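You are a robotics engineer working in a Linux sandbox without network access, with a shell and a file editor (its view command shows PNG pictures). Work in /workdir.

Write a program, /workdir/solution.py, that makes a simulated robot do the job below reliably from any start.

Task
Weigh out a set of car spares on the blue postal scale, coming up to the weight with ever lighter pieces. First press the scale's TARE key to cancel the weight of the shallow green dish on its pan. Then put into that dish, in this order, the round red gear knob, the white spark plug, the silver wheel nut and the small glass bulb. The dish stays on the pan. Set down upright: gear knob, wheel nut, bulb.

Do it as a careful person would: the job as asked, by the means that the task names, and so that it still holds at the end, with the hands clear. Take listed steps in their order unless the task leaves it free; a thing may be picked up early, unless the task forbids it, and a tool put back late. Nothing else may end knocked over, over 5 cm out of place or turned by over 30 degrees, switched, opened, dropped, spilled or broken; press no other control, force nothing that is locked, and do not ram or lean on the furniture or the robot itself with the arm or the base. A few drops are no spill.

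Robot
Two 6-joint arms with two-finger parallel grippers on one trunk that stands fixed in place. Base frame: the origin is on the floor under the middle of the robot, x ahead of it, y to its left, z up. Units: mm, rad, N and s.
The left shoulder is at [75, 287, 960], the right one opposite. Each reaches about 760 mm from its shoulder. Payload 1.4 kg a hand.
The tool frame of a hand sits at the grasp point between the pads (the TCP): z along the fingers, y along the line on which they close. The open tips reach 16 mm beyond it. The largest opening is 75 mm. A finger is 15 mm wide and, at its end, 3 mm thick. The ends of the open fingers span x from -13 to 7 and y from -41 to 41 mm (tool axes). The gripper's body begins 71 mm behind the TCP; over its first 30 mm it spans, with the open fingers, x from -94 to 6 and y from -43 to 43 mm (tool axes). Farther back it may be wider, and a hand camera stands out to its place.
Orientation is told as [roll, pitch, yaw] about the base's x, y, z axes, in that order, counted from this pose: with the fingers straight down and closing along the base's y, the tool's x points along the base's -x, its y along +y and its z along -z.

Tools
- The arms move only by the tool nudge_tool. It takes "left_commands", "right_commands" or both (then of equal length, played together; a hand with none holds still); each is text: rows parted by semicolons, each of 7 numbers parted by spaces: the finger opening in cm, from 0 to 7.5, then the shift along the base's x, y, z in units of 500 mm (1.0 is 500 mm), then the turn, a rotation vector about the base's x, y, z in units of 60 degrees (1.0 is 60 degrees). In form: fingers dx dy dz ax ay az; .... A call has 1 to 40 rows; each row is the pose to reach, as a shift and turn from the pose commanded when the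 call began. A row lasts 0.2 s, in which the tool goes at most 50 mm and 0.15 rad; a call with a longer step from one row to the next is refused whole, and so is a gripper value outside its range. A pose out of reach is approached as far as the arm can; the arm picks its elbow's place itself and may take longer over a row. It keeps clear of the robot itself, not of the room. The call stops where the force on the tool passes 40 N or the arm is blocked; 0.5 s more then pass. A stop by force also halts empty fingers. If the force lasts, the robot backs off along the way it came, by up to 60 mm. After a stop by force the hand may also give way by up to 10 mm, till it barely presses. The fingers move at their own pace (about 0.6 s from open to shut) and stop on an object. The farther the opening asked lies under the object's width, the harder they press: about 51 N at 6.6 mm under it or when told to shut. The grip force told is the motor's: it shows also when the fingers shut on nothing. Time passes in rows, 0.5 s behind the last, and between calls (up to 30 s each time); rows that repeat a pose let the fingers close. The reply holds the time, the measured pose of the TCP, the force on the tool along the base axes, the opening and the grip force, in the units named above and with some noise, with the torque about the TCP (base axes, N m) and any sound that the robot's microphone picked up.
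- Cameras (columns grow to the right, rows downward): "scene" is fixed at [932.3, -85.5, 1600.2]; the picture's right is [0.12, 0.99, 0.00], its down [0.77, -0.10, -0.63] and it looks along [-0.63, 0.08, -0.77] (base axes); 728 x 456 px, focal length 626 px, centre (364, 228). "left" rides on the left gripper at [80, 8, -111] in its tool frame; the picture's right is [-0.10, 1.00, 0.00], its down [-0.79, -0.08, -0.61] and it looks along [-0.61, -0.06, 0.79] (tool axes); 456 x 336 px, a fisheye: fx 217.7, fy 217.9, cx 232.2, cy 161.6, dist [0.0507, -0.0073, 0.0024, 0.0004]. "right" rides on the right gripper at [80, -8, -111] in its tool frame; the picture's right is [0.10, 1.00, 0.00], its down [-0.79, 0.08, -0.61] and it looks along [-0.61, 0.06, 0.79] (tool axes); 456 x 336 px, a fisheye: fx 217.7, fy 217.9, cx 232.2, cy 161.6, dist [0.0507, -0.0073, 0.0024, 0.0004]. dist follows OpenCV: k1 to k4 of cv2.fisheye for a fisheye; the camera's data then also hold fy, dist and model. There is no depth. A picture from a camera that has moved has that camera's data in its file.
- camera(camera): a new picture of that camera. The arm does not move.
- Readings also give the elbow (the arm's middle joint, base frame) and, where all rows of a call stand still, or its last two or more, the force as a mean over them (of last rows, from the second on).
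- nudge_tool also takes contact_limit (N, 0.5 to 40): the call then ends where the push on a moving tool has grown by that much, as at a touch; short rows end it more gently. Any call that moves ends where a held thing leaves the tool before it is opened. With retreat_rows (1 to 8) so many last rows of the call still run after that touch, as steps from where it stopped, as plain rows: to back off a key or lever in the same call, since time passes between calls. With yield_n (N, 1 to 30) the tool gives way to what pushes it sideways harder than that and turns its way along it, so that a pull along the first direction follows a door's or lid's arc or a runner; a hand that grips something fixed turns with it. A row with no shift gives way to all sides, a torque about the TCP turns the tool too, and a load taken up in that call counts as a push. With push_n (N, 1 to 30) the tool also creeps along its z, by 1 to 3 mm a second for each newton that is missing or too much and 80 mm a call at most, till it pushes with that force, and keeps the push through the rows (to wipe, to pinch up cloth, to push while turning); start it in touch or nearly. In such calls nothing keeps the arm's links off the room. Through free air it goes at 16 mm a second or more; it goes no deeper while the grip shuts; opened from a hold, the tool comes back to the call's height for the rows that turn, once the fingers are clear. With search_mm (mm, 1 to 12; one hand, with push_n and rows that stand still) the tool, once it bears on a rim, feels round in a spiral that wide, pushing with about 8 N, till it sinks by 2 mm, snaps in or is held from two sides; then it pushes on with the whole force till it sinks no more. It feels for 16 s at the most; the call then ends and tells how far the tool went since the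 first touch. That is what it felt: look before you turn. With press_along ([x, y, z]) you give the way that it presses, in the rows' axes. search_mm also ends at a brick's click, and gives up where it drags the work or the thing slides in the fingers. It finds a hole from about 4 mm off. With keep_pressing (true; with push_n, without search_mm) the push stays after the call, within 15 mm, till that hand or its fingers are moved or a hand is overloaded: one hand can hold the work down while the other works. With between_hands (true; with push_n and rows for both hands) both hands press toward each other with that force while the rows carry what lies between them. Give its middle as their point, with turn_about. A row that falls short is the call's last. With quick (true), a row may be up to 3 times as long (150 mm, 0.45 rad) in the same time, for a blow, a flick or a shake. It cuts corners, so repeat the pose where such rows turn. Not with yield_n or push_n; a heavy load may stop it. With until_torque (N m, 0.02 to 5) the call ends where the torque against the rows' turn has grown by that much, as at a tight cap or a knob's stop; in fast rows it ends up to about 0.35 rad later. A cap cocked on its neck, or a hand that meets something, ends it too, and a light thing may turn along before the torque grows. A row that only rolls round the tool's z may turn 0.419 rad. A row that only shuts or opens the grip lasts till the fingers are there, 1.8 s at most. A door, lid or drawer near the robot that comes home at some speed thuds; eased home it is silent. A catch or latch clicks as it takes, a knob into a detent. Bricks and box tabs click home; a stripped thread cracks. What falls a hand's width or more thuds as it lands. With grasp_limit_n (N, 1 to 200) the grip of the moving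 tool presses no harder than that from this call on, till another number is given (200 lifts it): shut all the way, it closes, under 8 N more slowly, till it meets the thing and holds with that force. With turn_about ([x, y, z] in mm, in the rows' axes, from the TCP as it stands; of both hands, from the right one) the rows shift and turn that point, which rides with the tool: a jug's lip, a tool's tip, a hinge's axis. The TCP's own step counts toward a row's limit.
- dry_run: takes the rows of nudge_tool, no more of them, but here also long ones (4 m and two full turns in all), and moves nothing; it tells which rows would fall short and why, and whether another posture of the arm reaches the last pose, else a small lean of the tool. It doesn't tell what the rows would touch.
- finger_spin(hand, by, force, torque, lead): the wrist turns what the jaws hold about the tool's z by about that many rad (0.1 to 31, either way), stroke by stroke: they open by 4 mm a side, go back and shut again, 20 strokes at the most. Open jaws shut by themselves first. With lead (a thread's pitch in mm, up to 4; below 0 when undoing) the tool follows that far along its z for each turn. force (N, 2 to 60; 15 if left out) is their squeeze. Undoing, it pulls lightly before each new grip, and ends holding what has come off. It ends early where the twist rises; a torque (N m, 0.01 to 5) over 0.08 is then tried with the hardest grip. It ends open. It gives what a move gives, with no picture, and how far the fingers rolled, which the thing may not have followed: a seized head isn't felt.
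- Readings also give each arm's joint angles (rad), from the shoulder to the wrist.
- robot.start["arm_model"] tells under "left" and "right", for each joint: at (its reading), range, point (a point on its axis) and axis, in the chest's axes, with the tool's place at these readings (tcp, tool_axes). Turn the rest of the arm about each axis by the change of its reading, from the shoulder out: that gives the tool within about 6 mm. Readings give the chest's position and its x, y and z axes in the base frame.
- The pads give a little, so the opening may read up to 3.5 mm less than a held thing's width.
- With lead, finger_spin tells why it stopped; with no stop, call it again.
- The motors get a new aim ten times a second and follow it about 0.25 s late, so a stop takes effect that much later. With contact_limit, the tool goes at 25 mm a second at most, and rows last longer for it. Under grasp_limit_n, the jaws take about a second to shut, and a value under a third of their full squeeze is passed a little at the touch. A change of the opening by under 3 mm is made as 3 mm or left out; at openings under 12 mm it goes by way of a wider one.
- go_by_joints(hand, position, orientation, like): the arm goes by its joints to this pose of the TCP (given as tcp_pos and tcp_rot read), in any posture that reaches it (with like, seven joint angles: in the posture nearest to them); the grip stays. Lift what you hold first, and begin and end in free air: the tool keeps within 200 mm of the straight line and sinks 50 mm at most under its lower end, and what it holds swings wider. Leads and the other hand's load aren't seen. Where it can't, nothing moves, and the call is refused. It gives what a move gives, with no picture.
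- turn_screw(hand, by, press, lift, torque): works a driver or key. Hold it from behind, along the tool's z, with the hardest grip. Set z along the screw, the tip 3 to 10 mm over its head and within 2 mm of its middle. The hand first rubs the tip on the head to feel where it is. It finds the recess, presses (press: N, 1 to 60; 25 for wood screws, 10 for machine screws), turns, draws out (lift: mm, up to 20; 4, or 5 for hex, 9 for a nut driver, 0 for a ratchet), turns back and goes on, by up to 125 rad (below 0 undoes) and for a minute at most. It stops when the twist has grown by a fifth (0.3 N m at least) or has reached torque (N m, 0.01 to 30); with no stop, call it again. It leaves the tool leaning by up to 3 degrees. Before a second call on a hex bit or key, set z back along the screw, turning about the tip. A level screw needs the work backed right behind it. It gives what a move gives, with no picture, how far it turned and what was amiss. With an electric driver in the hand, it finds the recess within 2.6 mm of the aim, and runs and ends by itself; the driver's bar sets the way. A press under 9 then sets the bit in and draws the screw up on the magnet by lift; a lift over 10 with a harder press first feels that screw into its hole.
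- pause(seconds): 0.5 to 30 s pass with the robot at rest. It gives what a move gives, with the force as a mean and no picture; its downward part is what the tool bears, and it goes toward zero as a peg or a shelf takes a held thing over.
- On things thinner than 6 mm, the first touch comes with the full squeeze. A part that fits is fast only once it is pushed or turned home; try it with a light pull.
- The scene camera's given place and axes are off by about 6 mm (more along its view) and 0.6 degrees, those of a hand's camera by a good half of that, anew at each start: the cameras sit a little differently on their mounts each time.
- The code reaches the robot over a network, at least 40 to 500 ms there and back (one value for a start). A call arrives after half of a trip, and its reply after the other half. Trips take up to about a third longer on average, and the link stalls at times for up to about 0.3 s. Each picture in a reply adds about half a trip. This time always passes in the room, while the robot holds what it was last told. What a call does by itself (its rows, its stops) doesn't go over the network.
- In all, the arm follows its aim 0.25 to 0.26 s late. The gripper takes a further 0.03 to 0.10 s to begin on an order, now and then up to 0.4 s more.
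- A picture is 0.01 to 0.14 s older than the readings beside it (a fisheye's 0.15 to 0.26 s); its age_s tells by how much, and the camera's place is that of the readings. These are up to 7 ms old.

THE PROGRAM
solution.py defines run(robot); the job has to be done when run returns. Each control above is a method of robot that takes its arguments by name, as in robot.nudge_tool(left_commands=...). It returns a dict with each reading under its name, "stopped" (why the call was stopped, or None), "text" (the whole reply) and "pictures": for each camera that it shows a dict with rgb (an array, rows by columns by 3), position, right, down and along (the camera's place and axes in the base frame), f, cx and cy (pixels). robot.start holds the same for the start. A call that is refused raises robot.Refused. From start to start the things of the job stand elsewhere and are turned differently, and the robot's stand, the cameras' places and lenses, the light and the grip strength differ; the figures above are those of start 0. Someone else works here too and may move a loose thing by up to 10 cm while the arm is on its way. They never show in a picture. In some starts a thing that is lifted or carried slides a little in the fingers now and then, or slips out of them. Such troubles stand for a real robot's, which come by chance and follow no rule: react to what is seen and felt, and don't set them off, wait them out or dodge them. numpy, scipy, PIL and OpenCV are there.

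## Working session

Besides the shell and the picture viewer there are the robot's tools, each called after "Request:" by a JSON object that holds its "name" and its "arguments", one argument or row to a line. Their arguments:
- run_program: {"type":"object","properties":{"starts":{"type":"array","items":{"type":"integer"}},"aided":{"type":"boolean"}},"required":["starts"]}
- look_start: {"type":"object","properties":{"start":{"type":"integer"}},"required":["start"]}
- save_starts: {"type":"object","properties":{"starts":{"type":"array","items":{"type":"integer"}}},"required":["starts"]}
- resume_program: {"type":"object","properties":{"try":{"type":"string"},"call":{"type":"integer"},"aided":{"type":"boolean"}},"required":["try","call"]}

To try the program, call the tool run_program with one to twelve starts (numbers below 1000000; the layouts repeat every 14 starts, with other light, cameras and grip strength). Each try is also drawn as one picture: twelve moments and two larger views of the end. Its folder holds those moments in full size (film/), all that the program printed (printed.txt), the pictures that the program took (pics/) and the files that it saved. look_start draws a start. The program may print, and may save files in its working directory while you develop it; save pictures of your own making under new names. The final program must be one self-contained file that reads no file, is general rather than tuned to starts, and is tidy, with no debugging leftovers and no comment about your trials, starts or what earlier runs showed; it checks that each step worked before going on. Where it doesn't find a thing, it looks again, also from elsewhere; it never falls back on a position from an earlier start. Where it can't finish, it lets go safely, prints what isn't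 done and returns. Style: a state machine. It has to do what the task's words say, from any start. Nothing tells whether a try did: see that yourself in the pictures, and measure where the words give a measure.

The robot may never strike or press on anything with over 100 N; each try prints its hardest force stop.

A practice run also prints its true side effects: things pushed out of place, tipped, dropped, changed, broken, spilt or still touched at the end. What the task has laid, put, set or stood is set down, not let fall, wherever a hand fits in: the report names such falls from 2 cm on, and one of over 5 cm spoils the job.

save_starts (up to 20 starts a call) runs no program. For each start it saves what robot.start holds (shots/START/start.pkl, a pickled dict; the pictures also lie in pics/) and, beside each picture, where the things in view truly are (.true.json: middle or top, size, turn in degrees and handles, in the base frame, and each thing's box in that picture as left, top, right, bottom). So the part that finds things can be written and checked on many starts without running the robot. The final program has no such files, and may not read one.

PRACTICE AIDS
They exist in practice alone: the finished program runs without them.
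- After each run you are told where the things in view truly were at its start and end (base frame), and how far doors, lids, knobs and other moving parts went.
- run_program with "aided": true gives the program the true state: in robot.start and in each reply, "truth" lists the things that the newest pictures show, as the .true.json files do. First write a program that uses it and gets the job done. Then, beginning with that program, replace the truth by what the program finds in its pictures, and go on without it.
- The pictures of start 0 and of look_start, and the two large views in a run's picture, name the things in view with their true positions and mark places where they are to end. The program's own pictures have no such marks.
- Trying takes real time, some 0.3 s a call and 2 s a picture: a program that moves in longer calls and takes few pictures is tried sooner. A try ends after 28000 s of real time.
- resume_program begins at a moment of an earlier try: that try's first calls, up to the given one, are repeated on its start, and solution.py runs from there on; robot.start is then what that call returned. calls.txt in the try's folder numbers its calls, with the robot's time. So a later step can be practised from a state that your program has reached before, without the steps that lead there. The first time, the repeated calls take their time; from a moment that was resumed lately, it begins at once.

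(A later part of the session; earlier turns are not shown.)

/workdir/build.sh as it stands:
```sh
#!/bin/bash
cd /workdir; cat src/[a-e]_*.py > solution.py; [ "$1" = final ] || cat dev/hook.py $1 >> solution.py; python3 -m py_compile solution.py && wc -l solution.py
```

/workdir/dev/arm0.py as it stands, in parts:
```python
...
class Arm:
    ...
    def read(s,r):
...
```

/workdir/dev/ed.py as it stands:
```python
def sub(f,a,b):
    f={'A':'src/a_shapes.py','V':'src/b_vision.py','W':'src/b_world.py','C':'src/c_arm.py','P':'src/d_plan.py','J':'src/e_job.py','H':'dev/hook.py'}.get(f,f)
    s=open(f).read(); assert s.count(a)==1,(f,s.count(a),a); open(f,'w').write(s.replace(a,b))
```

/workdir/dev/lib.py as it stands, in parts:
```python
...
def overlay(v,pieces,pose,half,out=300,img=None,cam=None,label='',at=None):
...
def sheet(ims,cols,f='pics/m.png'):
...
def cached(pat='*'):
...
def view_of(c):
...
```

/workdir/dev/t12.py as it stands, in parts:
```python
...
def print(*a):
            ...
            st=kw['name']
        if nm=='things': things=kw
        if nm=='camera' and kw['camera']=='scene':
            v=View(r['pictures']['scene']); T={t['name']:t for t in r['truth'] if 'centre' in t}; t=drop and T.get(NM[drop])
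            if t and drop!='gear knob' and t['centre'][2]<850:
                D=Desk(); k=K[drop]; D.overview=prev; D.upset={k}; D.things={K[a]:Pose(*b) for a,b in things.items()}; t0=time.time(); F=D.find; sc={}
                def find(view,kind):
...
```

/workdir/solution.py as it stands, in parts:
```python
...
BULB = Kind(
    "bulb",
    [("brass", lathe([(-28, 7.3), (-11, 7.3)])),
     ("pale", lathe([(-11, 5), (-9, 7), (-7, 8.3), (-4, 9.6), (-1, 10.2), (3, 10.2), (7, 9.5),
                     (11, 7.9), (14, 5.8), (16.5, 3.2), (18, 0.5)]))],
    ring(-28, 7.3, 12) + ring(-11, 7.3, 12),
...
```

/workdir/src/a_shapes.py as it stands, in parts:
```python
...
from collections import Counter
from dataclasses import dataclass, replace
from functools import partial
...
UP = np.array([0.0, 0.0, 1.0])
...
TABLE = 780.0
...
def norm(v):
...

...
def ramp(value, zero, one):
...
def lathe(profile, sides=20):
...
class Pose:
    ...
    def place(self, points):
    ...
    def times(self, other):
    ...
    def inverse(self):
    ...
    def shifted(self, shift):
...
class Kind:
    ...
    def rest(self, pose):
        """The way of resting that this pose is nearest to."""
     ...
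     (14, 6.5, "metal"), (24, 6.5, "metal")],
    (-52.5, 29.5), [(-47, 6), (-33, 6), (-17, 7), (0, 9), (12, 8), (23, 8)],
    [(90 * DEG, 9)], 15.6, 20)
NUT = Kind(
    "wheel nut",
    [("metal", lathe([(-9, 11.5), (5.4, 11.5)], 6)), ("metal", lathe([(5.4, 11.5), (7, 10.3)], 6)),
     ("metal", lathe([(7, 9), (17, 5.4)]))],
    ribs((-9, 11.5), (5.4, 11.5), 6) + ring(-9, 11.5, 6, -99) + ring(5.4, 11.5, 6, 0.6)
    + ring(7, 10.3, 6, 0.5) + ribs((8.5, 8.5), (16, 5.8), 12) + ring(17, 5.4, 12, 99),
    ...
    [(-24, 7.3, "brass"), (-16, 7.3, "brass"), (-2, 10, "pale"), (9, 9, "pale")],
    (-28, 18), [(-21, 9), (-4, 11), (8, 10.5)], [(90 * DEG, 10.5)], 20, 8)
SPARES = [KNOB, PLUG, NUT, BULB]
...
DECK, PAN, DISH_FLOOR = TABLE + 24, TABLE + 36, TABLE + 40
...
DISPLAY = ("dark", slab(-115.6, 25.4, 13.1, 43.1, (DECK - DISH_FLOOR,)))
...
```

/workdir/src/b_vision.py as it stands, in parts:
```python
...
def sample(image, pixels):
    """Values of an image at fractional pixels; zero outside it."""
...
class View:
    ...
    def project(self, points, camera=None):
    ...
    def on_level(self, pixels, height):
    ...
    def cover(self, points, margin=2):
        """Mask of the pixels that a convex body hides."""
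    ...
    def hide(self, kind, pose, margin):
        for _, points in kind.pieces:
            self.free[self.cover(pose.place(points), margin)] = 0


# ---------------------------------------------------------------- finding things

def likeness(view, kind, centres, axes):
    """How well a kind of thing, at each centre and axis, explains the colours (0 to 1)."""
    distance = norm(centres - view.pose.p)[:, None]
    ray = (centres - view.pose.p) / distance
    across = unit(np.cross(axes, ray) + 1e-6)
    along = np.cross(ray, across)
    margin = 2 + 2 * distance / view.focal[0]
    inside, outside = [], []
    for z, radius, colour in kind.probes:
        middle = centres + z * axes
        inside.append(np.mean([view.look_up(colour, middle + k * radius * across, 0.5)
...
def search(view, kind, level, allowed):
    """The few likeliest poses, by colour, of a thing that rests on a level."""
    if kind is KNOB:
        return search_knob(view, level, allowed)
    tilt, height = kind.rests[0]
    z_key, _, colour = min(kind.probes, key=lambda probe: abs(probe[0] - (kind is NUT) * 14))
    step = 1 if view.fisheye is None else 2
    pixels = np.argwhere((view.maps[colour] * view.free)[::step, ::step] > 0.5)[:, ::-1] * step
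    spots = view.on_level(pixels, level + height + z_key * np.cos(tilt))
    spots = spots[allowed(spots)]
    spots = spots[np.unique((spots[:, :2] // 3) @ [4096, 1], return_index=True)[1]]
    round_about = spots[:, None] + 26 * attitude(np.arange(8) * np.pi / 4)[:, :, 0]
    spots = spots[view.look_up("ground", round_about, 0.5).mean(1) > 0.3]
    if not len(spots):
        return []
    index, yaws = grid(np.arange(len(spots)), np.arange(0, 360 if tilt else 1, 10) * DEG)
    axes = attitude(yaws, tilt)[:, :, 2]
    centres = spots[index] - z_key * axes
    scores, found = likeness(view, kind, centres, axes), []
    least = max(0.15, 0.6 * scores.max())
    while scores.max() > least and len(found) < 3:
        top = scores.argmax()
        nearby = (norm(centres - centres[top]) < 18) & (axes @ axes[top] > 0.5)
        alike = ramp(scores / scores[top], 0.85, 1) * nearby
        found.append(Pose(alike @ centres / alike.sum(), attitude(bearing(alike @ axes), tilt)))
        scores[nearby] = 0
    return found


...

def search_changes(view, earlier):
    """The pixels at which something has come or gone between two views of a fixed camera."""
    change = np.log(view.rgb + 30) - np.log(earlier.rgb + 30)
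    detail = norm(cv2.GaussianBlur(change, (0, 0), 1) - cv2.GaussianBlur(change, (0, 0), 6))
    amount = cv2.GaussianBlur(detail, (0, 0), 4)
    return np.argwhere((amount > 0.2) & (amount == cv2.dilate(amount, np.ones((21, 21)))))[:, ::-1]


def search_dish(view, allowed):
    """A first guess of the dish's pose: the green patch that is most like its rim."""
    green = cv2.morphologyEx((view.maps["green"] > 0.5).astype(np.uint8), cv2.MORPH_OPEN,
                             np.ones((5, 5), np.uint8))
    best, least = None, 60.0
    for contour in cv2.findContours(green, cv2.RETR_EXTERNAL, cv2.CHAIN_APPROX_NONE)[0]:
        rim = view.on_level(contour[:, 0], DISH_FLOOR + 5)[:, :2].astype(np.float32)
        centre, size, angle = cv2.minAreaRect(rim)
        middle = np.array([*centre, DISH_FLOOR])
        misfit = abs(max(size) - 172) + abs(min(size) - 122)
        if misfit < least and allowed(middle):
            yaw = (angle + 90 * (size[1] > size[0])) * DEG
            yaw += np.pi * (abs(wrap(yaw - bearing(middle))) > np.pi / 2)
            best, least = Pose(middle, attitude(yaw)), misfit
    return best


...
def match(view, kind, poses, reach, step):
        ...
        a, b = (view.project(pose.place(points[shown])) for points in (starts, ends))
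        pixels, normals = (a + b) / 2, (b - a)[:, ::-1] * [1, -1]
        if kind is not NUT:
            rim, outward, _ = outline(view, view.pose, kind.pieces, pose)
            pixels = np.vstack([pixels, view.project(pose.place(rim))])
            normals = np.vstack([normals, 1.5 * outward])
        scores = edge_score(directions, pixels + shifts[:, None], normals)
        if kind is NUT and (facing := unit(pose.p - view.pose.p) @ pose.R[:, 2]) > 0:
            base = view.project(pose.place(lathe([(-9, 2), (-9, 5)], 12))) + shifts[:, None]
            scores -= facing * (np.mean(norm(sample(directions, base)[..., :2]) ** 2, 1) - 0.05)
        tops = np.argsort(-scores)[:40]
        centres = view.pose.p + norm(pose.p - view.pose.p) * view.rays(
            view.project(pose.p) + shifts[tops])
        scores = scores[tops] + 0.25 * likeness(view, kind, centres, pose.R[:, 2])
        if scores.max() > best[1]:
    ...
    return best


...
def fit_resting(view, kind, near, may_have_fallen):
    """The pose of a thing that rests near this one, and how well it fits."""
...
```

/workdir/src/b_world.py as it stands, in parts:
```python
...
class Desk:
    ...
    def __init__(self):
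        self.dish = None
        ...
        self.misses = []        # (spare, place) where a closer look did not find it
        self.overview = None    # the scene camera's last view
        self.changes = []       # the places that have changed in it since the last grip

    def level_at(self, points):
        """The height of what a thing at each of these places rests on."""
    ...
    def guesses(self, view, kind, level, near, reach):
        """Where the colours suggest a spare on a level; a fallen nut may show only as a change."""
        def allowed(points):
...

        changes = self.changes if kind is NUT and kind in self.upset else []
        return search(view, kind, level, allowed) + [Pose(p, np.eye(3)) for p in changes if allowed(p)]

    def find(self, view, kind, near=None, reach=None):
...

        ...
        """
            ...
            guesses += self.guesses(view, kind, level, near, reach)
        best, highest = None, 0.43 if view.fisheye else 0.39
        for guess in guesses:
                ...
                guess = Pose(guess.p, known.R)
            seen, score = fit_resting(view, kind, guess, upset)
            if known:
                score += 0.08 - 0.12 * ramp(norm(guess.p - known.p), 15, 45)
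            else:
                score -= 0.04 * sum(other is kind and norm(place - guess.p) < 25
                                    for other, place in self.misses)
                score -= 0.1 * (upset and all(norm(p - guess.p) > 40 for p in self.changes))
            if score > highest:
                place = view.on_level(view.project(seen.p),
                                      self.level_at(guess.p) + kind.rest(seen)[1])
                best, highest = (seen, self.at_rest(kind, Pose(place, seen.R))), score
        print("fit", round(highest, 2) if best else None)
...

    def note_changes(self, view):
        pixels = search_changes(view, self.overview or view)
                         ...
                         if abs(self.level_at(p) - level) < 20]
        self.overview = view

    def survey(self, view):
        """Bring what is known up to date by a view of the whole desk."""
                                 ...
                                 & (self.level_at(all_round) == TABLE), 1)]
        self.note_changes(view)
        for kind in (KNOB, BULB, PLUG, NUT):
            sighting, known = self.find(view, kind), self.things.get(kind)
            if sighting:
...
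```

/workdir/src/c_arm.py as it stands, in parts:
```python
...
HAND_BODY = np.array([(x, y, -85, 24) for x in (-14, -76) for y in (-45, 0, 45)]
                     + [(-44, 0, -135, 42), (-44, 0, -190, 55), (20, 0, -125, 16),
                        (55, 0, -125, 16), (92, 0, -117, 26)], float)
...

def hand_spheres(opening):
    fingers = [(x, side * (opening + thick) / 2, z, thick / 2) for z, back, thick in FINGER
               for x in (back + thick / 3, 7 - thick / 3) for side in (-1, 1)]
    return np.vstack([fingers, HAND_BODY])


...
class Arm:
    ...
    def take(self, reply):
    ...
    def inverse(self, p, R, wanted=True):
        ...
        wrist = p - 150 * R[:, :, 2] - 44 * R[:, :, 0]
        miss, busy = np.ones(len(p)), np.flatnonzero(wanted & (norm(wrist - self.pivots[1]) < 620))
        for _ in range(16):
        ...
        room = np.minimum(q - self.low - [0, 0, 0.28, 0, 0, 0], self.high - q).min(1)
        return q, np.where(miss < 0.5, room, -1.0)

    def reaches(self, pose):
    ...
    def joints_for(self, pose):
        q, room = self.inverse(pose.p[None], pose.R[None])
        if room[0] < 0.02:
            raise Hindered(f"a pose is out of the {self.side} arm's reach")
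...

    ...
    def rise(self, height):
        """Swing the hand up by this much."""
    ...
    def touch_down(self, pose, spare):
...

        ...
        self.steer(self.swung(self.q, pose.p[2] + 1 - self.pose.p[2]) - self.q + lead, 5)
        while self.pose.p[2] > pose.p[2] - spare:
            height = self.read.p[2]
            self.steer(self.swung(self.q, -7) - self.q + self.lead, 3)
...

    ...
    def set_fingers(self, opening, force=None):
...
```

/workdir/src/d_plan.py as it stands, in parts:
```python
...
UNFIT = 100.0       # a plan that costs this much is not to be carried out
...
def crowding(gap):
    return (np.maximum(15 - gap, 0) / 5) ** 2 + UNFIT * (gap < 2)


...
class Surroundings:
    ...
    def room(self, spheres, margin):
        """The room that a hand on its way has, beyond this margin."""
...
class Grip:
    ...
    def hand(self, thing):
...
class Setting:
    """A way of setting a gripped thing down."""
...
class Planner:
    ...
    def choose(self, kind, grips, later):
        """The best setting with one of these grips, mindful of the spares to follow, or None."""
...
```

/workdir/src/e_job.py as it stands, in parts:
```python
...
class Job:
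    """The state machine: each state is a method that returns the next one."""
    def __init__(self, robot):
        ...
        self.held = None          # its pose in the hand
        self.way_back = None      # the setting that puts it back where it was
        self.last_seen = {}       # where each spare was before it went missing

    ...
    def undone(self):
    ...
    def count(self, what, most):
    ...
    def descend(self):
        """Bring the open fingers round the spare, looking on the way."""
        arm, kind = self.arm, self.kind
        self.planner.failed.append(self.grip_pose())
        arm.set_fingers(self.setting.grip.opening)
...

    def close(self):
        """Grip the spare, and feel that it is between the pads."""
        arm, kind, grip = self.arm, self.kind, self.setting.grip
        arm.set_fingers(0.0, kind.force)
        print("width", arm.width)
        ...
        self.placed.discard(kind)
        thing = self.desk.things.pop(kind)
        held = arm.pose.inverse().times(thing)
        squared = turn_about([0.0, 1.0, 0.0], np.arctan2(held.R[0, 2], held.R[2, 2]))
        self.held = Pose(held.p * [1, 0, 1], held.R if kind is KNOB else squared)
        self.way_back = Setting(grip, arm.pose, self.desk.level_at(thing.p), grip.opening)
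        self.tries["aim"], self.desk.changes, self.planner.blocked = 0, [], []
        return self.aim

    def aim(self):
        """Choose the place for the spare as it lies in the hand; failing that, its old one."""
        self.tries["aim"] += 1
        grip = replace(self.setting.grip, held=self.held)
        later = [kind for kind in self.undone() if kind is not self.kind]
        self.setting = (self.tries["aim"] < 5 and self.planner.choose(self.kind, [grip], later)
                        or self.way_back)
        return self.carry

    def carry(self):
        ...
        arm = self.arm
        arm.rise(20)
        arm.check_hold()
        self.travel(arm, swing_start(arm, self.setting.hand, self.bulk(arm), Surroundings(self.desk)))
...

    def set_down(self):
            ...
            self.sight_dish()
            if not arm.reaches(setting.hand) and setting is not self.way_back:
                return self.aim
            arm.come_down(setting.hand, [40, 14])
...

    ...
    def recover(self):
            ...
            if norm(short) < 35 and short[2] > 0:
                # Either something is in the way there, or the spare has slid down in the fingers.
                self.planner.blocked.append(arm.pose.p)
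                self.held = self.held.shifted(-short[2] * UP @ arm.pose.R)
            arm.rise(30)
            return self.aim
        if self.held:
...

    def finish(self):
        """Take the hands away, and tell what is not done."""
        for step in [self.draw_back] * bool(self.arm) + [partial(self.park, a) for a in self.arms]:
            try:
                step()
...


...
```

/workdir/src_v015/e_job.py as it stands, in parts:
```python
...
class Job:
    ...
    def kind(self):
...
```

View /workdir/pics/m.png

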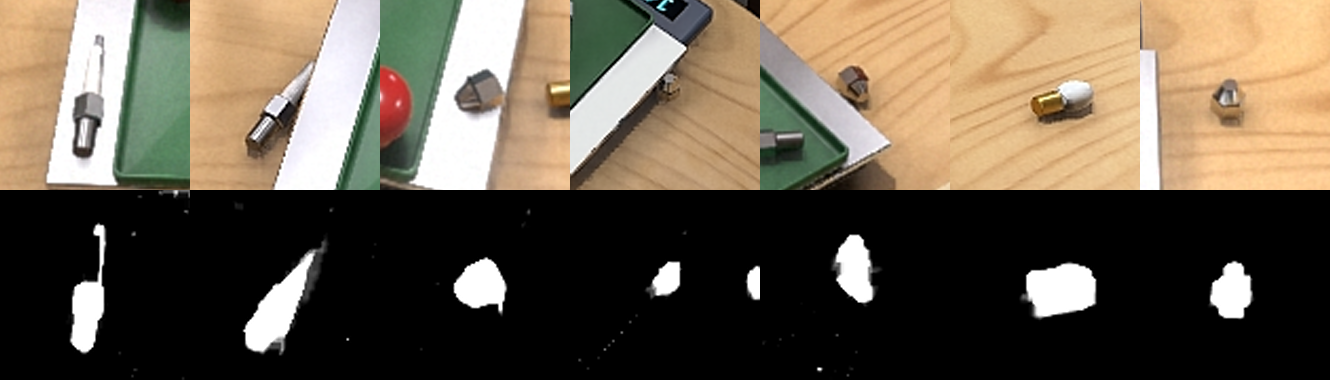

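```bash
cd /workdir && export OMP_NUM_THREADS=1 && cat > dev/e1.py <<'E'
exec(open('dev/ed.py').read())
s=open('src/b_vision.py').read()
a=s.index('def search_changes('); b=s.index('def search_dish(')
open('src/b_vision.py','w').write(s[:a]+s[b:])
sub('V','''lathe([(-9, 2), (-9, 5)], 12))) + shifts[:, None]
            scores -= facing * (np.mean(norm(sample(directions, base)[..., :2]) ** 2, 1) - 0.05)
''','''lathe([(-9, 4), (-9, 7)], 12))) + shifts[:, None]
            scores -= facing * (np.mean(norm(sample(directions, base)[..., :2]) ** 2, 1) - 0.12)
''')
sub('V','''            self.free[self.cover(pose.place(points), margin)] = 0
''','''            self.free[self.cover(pose.place(points), margin)] = 0

    def changes(self, earlier):
        """How much each pixel has changed since an earlier view of this camera, from 0 to 1."""
        change = cv2.GaussianBlur(np.log(self.rgb + 30) - np.log(earlier.rgb + 30), (0, 0), 0.7)
        shade = cv2.GaussianBlur(np.clip(change, -0.15, 0.15), (0, 0), 8)
        return ramp(cv2.morphologyEx(norm(change - shade), cv2.MORPH_CLOSE, np.ones((5, 5))), 0.1, 0.25)

    def only(self, mask):
        """This view, with all that lies outside the mask taken for the ground."""
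        view = copy(self)
        view.maps = {**self.maps, "metal": mask, "pale": self.maps["pale"] * mask,
                     "ground": np.maximum(self.maps["ground"], 1 - mask)}
        return view
''')
sub('A','from dataclasses','from copy import copy\nfrom dataclasses')
sub('W','''        self.overview = None    # the scene camera's last view
        self.changes = []       # the places that have changed in it since the last grip
''','''        self.overview = None    # the scene camera's last view
        self.taken = {}         # for each spare that was gripped: its pose, and that view, before
''')
sub('W','''        changes = self.changes if kind is NUT and kind in self.upset else []
        return search(view, kind, level, allowed) + [Pose(p, np.eye(3)) for p in changes if allowed(p)]
''','''        return search(view, kind, level, allowed)
''')
sub('W','''on a level; a fallen nut may show only as a change."""''','''on a level."""''')
sub('W','''                score -= 0.1 * (upset and all(norm(p - guess.p) > 40 for p in self.changes))
''','')
s=open('src/b_world.py').read()
a=s.index('    def note_changes('); b=s.index('    def survey(')
open('src/b_world.py','w').write(s[:a]+'''    def take(self, kind):
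        """Take note that a spare has been gripped; returns where it was."""
        self.taken[kind] = self.things[kind], self.overview
        return self.things.pop(kind)

    def narrowed(self, view, kind):
        """For a spare that got lost: the view of its old place and of what has changed since."""
        if kind in self.things or kind not in self.taken:
            return view
        pose, earlier = self.taken[kind]
        mask = view.changes(earlier)
        mask[view.cover(self.dish.place(DISPLAY[1]), 6)] = 0
        old_place = view.cover(pose.place(kind.points), 6)
        return view.only(np.where(old_place, np.maximum(view.maps["metal"], mask / 2), mask))

'''+s[b:])
sub('W','''        self.note_changes(view)
''','''        self.overview = view
''')
sub('W','''            sighting, known = self.find(view, kind), self.things.get(kind)''','''            sighting, known = self.find(self.narrowed(view, kind), kind), self.things.get(kind)''')
sub('W','''0.43 if view.fisheye else 0.39''','''(0.43 if known else 0.48) if view.fisheye else 0.39''')
sub('J','''        thing = self.desk.things.pop(kind)
''','''        thing = self.desk.take(kind)
''')
sub('J','''        self.way_back = Setting(grip, arm.pose, self.desk.level_at(thing.p), grip.opening)
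        self.tries["aim"], self.desk.changes, self.planner.blocked = 0, [], []
''','''        self.way_back = Setting(grip, arm.pose, self.desk.level_at(thing.p), grip.opening)
        self.tries["aim"], self.planner.blocked = 0, []
''')
# clearances
sub('A','''    (-52.5, 29.5), [(-47, 6), (-33, 6), (-17, 7), (0, 9), (12, 8), (23, 8)],
''','''    (-52.5, 29.5), [(z, 11) for z in range(-45, 23, 13)],
''')
sub('A','''[(-21, 9), (-4, 11), (8, 10.5)]''','''[(z, 12.5) for z in (-19, -5, 9)]''')
sub('C','''    return np.vstack([fingers, HAND_BODY])''','''    between = [(2, y, 14.5, 1.5) for y in np.linspace(-opening, opening, 7) * 3 / 8]
    return np.vstack([fingers, between, HAND_BODY])''')
sub('C','''def hand_spheres(opening):
''','''def hand_spheres(opening):
    """Spheres round the hand, and along the line on which its fingertips close."""
''')
sub('P','return (np.maximum(15 - gap, 0) / 5) ** 2 + UNFIT * (gap < 2)','return (np.maximum(15 - gap, 0) / 5) ** 3 + UNFIT * (gap < 1)')
E
python3 dev/e1.py; python3 - <<'E'
s=open('/workdir/dev/t12.py').read()
s=s.replace("        if nm=='things': things=kw\n","        if nm=='things': things=kw; old.update(kw)\n").replace("st=''\n","st=''; old={}\n").replace("D.overview=prev;","D.taken={k:(Pose(*old[drop]),prev)};")
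open('/workdir/dev/t12.py','w').write(s)
E
(python3 dev/t12.py '017*' '018*start0' > /tmp/a.txt 2>&1 & python3 dev/t12.py '018*start[1-9]*' > /tmp/b.txt 2>&1; wait); cat /tmp/a.txt /tmp/b.txt | sed 's/\[.*\]//'
```

```text
017_start13 213 plug  6.0 0 -> 0.74 err 8 y-83 t90 6s
017_start13 383  nut  -106.0 90 -> 0.58 err 42 y-16 t90 7s
017_start3 75 plug  68.0 0 -> 0.7 err 4 y-22 t90 5s
017_start3 125  nut  1.0 0 -> 0.57 err 1 y28 t0 7s
017_start6 115 plug  85.0 0 -> 0.71 err 3 y-6 t90 5s
017_start6 161  nut  70.0 0 -> 0.61 err 3 y-18 t0 9s
017_start6 221 bulb  132.0 90 -> 0.69 err 6 y89 t90 5s
017_start9 77 plug  -67.0 0 -> 0.62 err 3 y-158 t90 5s
017_start9 131  nut  -101.0 0 -> 0.4 err 255 y96 t90 7s
018_start0 107 plug  30.0 90 -> 0.7 err 4 y120 t90 6s
018_start0 123 plug  111.0 90 -> 0.75 err 4 y137 t90 4s
018_start0 207 plug  68.0 90 -> 0.74 err 5 y137 t90 5s
018_start0 258  nut  -138.0 0 -> 0.54 err 4 y10 t0 6s
018_start11 75 plug  49.0 0 -> 0.69 err 6 y-40 t90 6s
018_start11 134  nut  69.0 0 -> 0.58 err 1 y-14 t0 8s
018_start11 179 bulb  -107.0 0 -> 0.57 err 3 y-5 t90 5s
018_start13 91 plug  15.0 0 -> 0.74 err 9 y-74 t90 6s
018_start13 142  nut  -103.0 90 -> 0.56 err 5 y-16 t90 9s
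018_start2 142  nut  -137.0 90 -> 0.64 err 2 y-45 t90 7s
018_start3 74 plug  63.0 0 -> 0.69 err 4 y-27 t90 5s
018_start3 124  nut  -16.0 0 -> 0.5 err 2 y16 t0 7s
018_start3 179 bulb  175.0 90 -> 0.62 err 2 y90 t90 5s
018_start5 95 plug  -19.0 90 -> 0.74 err 2 y158 t90 5s
018_start5 181  nut  -60.0 90 -> 0.65 err 4 y-148 t90 7s
018_start6 76 plug  95.0 0 -> 0.74 err 2 y4 t90 5s
018_start7 104 plug  -113.0 90 -> 0.65 err 3 y-24 t90 6s
```

```bash
cd /workdir && export OMP_NUM_THREADS=1 && cat > dev/e1.py <<'E'
exec(open('dev/ed.py').read())
sub('W','''(0.43 if known else 0.48) if view.fisheye else 0.39''','''(0.43 if view.fisheye else 0.39) + 0.06 * (upset and not known)''')
sub('W','''            seen, score = fit_resting(view, kind, guess, upset)
''','''            seen, score = fit_resting(view, kind, guess, upset)
            level = self.level_at(guess.p)
            score -= 0.05 * (level in (PAN, DECK))
''')
sub('W','''                place = view.on_level(view.project(seen.p),
                                      self.level_at(guess.p) + kind.rest(seen)[1])
''','''                place = view.on_level(view.project(seen.p), level + kind.rest(seen)[1])
''')
sub('C','''miss, busy = np.ones(len(p)), np.flatnonzero(wanted & (norm(wrist - self.pivots[1]) < 620))''',
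'''miss = np.full(len(p), 100.0)
        busy = np.flatnonzero(wanted & (norm(wrist - self.pivots[1]) < 620))''')
sub('C','np.where(miss < 0.5, room, -1.0)','np.where(miss < 0.5, room, -miss / 100)')
sub('C','if room[0] < 0.02:','if room[0] < -0.04:')
sub('C','''        while self.pose.p[2] > pose.p[2] - spare:
''','''        self.sink(pose.p[2] - spare)

    def sink(self, lowest):
        """Swing down in small steps till the hand is held up, then ease off."""
        while self.pose.p[2] > lowest:
''')
sub('J','''                # Either something is in the way there, or the spare has slid down in the fingers.
                self.planner.blocked.append(arm.pose.p)
                self.held = self.held.shifted(-short[2] * UP @ arm.pose.R)
            arm.rise(30)
''','''                # If it is held up at a second place too, the spare has slid down in the fingers.
                if self.planner.blocked:
                    self.held = self.held.shifted(-short[2] * UP @ arm.pose.R)
                self.planner.blocked.append(arm.pose.p)
''')
sub('J','''        self.way_back = Setting(grip, arm.pose, self.desk.level_at(thing.p), grip.opening)
''','')
sub('J','''        self.way_back = None      # the setting that puts it back where it was
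''','')
sub('J','''        arm, kind, grip = self.arm, self.kind, self.setting.grip
        arm.set_fingers(0.0''','''        arm, kind = self.arm, self.kind
        arm.set_fingers(0.0''')
sub('J','''        thing = self.desk.take(kind)
        held = arm.pose.inverse().times(thing)
''','''        held = arm.pose.inverse().times(self.desk.take(kind))
''')
sub('J','''self.tries["aim"], self.planner.blocked''','''self.tries["set it down"], self.planner.blocked''')
sub('J','''        self.tries["aim"] += 1
        grip = replace(self.setting.grip, held=self.held)
        later = [kind for kind in self.undone() if kind is not self.kind]
        self.setting = (self.tries["aim"] < 5 and self.planner.choose(self.kind, [grip], later)
                        or self.way_back)
''','''        grip, (before, _) = replace(self.setting.grip, held=self.held), self.desk.taken[self.kind]
        later = [kind for kind in self.undone() if kind is not self.kind]
        self.setting = (
            self.count("set it down", 7) < 5 and self.planner.choose(self.kind, [grip], later)
            or Setting(grip, grip.hand(before), self.desk.level_at(before.p), grip.opening))
''')
sub('J','''        arm.rise(20)
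''','''        arm.rise(min(20, DISH_FLOOR + 90 - arm.pose.p[2]))
''')
sub('J','''            if not arm.reaches(setting.hand) and setting is not self.way_back:
''','''            if not arm.reaches(setting.hand) and setting.cost:
''')
sub('J','''        for step in [self.draw_back] * bool(self.arm) + [partial(self.park, a) for a in self.arms]:
''','''        steps = [partial(self.arm.sink, TABLE)] if self.held else []
        steps += [self.draw_back] if self.arm else []
        for step in steps + [partial(self.park, arm) for arm in self.arms]:
''')
sub('J','"""Take the hands away, and tell what is not done."""','"""Set down what may still be held, take the hands away, and tell what is not done."""')
E
python3 dev/e1.py; cat > dev/t15.py <<'E'
exec(open('dev/lib.py').read())
A=[];B=[]
for c in cached('017_start6,018_start3,016_start0,016_start2'):
    t=c['T'].get('tail lamp bulb')
    if t and c['kind']=='bulb' and c['st'] in('descend','set_down') and c['fx']:
        v=view_of(c); P=Pose(*c['fx'][-1]['pose']) if c['st']=='descend' else Pose(*c['hand']).times(Pose(np.array([0,0,6.]),np.eye(3)))
        (A if t['tilt']<45 else B).append(overlay(v,None,P,45,225,label=f"{c['run']} {c['n']} t{t['tilt']} y{t['yaw']}"))
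print(len(A),len(B)); sheet(A[::2][:6]+B[:6]+B[-2:],6)
E
python3 dev/t15.py
```

```text
15 9
```

View /workdir/pics/m.png

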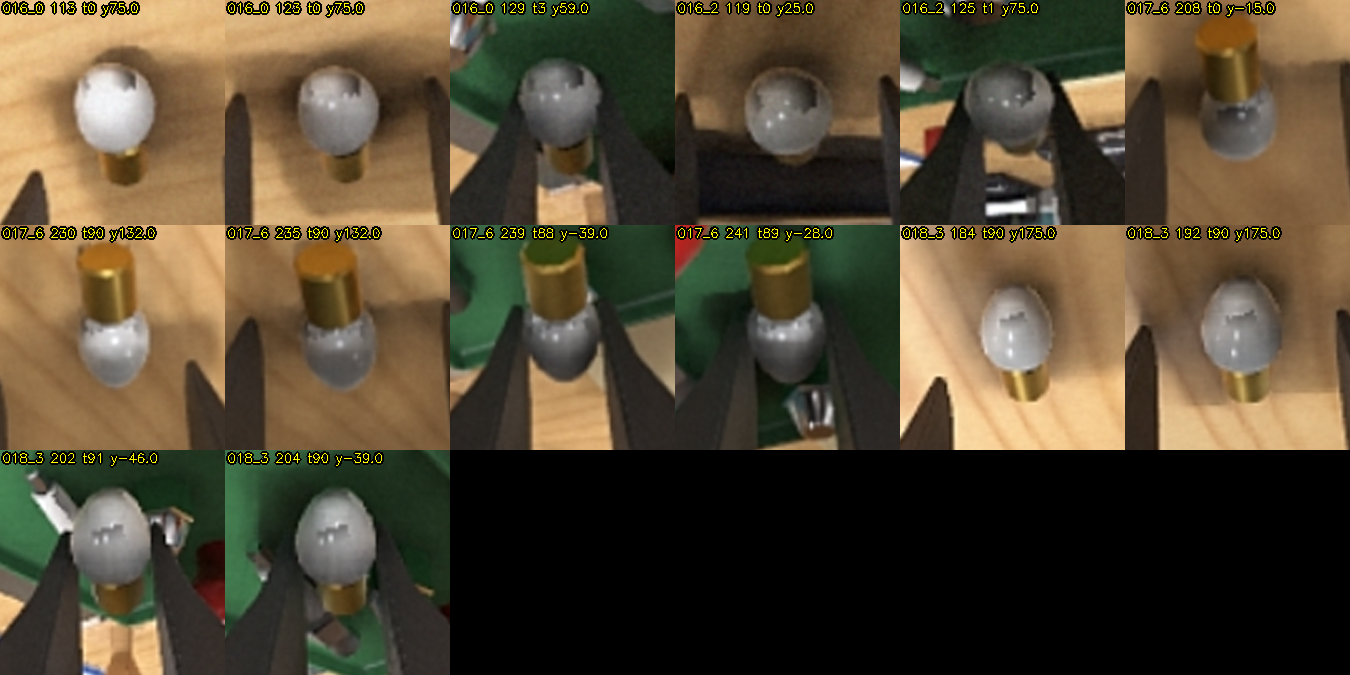

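```bash
cd /workdir && cat > dev/stand.py <<'E'
# ---- experiment: stand the bulb on its cap
_fs=find_settings
def find_settings(kind,grip,tilt,spots,surroundings):
    return _fs(kind,grip,0.0 if kind is BULB and len(spots) and spots[0,2]>800 else tilt,spots,surroundings)
Job.undone=lambda s:[] if s.tries['stood'] else [BULB]
_sd=Job.set_down
def set_down(s):
    r=_sd(s)
    if s.setting.level>800 and not s.held: s.tries['stood']=1; return s.finish
    return r
Job.set_down=set_down
E
./build.sh dev/stand.py
```

```text
1856 solution.py
```

Request:
{"name": "run_program", "arguments": {
  "starts": [3,6],
  "aided": true
}}

```text
start 3: the program ran to its end; ended at 94 s after 51 calls; force stops 0; side effects: bulb1 tipped; picture: runs/019_start3/film.png
truly, at the start (base frame, mm): postal scale tare key middle [453.0, -86.0, 809.0], slid to -0.0 (shut 0.0, open 3.0); gear knob middle [485.0, -282.0, 804.0], turned -46.0 degrees; coin dish top [562.0, -22.0, 819.0], turned 5.0 degrees; spark plug middle [627.0, -232.0, 789.0], turned 67.0 degrees; wheel nut middle [429.0, 262.0, 793.0], turned -2.0 degrees; tail lamp bulb middle [515.0, 219.0, 790.0], turned -17.0 degrees; postal scale middle [534.0, -24.0, 798.0], turned -85.0 degrees; coin dish middle [562.0, -22.0, 822.0], turned 5.0 degrees
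truly, at the end (base frame, mm): postal scale tare key middle [453.0, -86.0, 809.0], slid to -0.0 (shut 0.0, open 3.0); gear knob middle [485.0, -282.0, 804.0], turned -46.0 degrees; coin dish top [562.0, -22.0, 819.0], turned 5.0 degrees; spark plug middle [627.0, -232.0, 789.0], turned 67.0 degrees; wheel nut middle [429.0, 262.0, 793.0], turned -2.0 degrees; tail lamp bulb middle [521.0, -9.0, 843.0], turned -119.0 degrees; postal scale middle [534.0, -24.0, 798.0], turned -85.0 degrees; coin dish middle [562.0, -22.0, 822.0], turned 5.0 degrees; envelope middle [702.0, 331.0, 782.0], turned -89.0 degrees
truly, parts that move: postal scale tare key slides from 0 (shut) to 3 (open) mm: -0 at the start, -0 to 3 on the way, -0 at the end
Done.

start 6: the program ran to its end; ended at 84 s after 44 calls; force stops 0; side effects: bulb1 tipped; picture: runs/019_start6/film.png
truly, at the start (base frame, mm): postal scale tare key middle [402.0, -47.0, 809.0], slid to -0.0 (shut 0.0, open 3.0); gear knob middle [453.0, -233.0, 804.0], turned -2.0 degrees; coin dish top [511.0, 18.0, 819.0], turned 5.0 degrees; spark plug middle [555.0, -200.0, 789.0], turned 170.0 degrees; wheel nut middle [430.0, 162.0, 793.0], turned 72.0 degrees; tail lamp bulb middle [394.0, 325.0, 790.0], turned -15.0 degrees; postal scale middle [484.0, 15.0, 798.0], turned -85.0 degrees; coin dish middle [511.0, 18.0, 822.0], turned 5.0 degrees; rubber stamp middle [665.0, -80.0, 819.0], turned -85.0 degrees; envelope middle [674.0, 111.0, 782.0], turned -83.0 degrees
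truly, at the end (base frame, mm): postal scale tare key middle [402.0, -47.0, 809.0], slid to -0.0 (shut 0.0, open 3.0); gear knob middle [453.0, -233.0, 804.0], turned -2.0 degrees; coin dish top [511.0, 18.0, 819.0], turned 5.0 degrees; spark plug middle [555.0, -200.0, 789.0], turned 170.0 degrees; wheel nut middle [430.0, 162.0, 793.0], turned 72.0 degrees; tail lamp bulb middle [543.0, 36.0, 843.0], turned -120.0 degrees; envelope middle [652.0, 371.0, 782.0], turned -89.0 degrees; coin dish middle [511.0, 18.0, 822.0], turned 5.0 degrees; postal scale middle [484.0, 15.0, 798.0], turned -85.0 degrees; rubber stamp middle [665.0, -80.0, 819.0], turned -85.0 degrees
truly, parts that move: postal scale tare key slides from 0 (shut) to 3 (open) mm: -0 at the start, -0 to 3 on the way, -0 at the end; postage meter print key slides from 0 (shut) to 3 (open) mm: -0 at the start, -0 to -0 on the way, -0 at the end; postage meter rate key slides from 0 (shut) to 3 (open) mm: -0 at the start, -0 to -0 on the way, -0 at the end
Done.
```

```bash
cd /workdir && ./build.sh
```

```text
1845 solution.py
```

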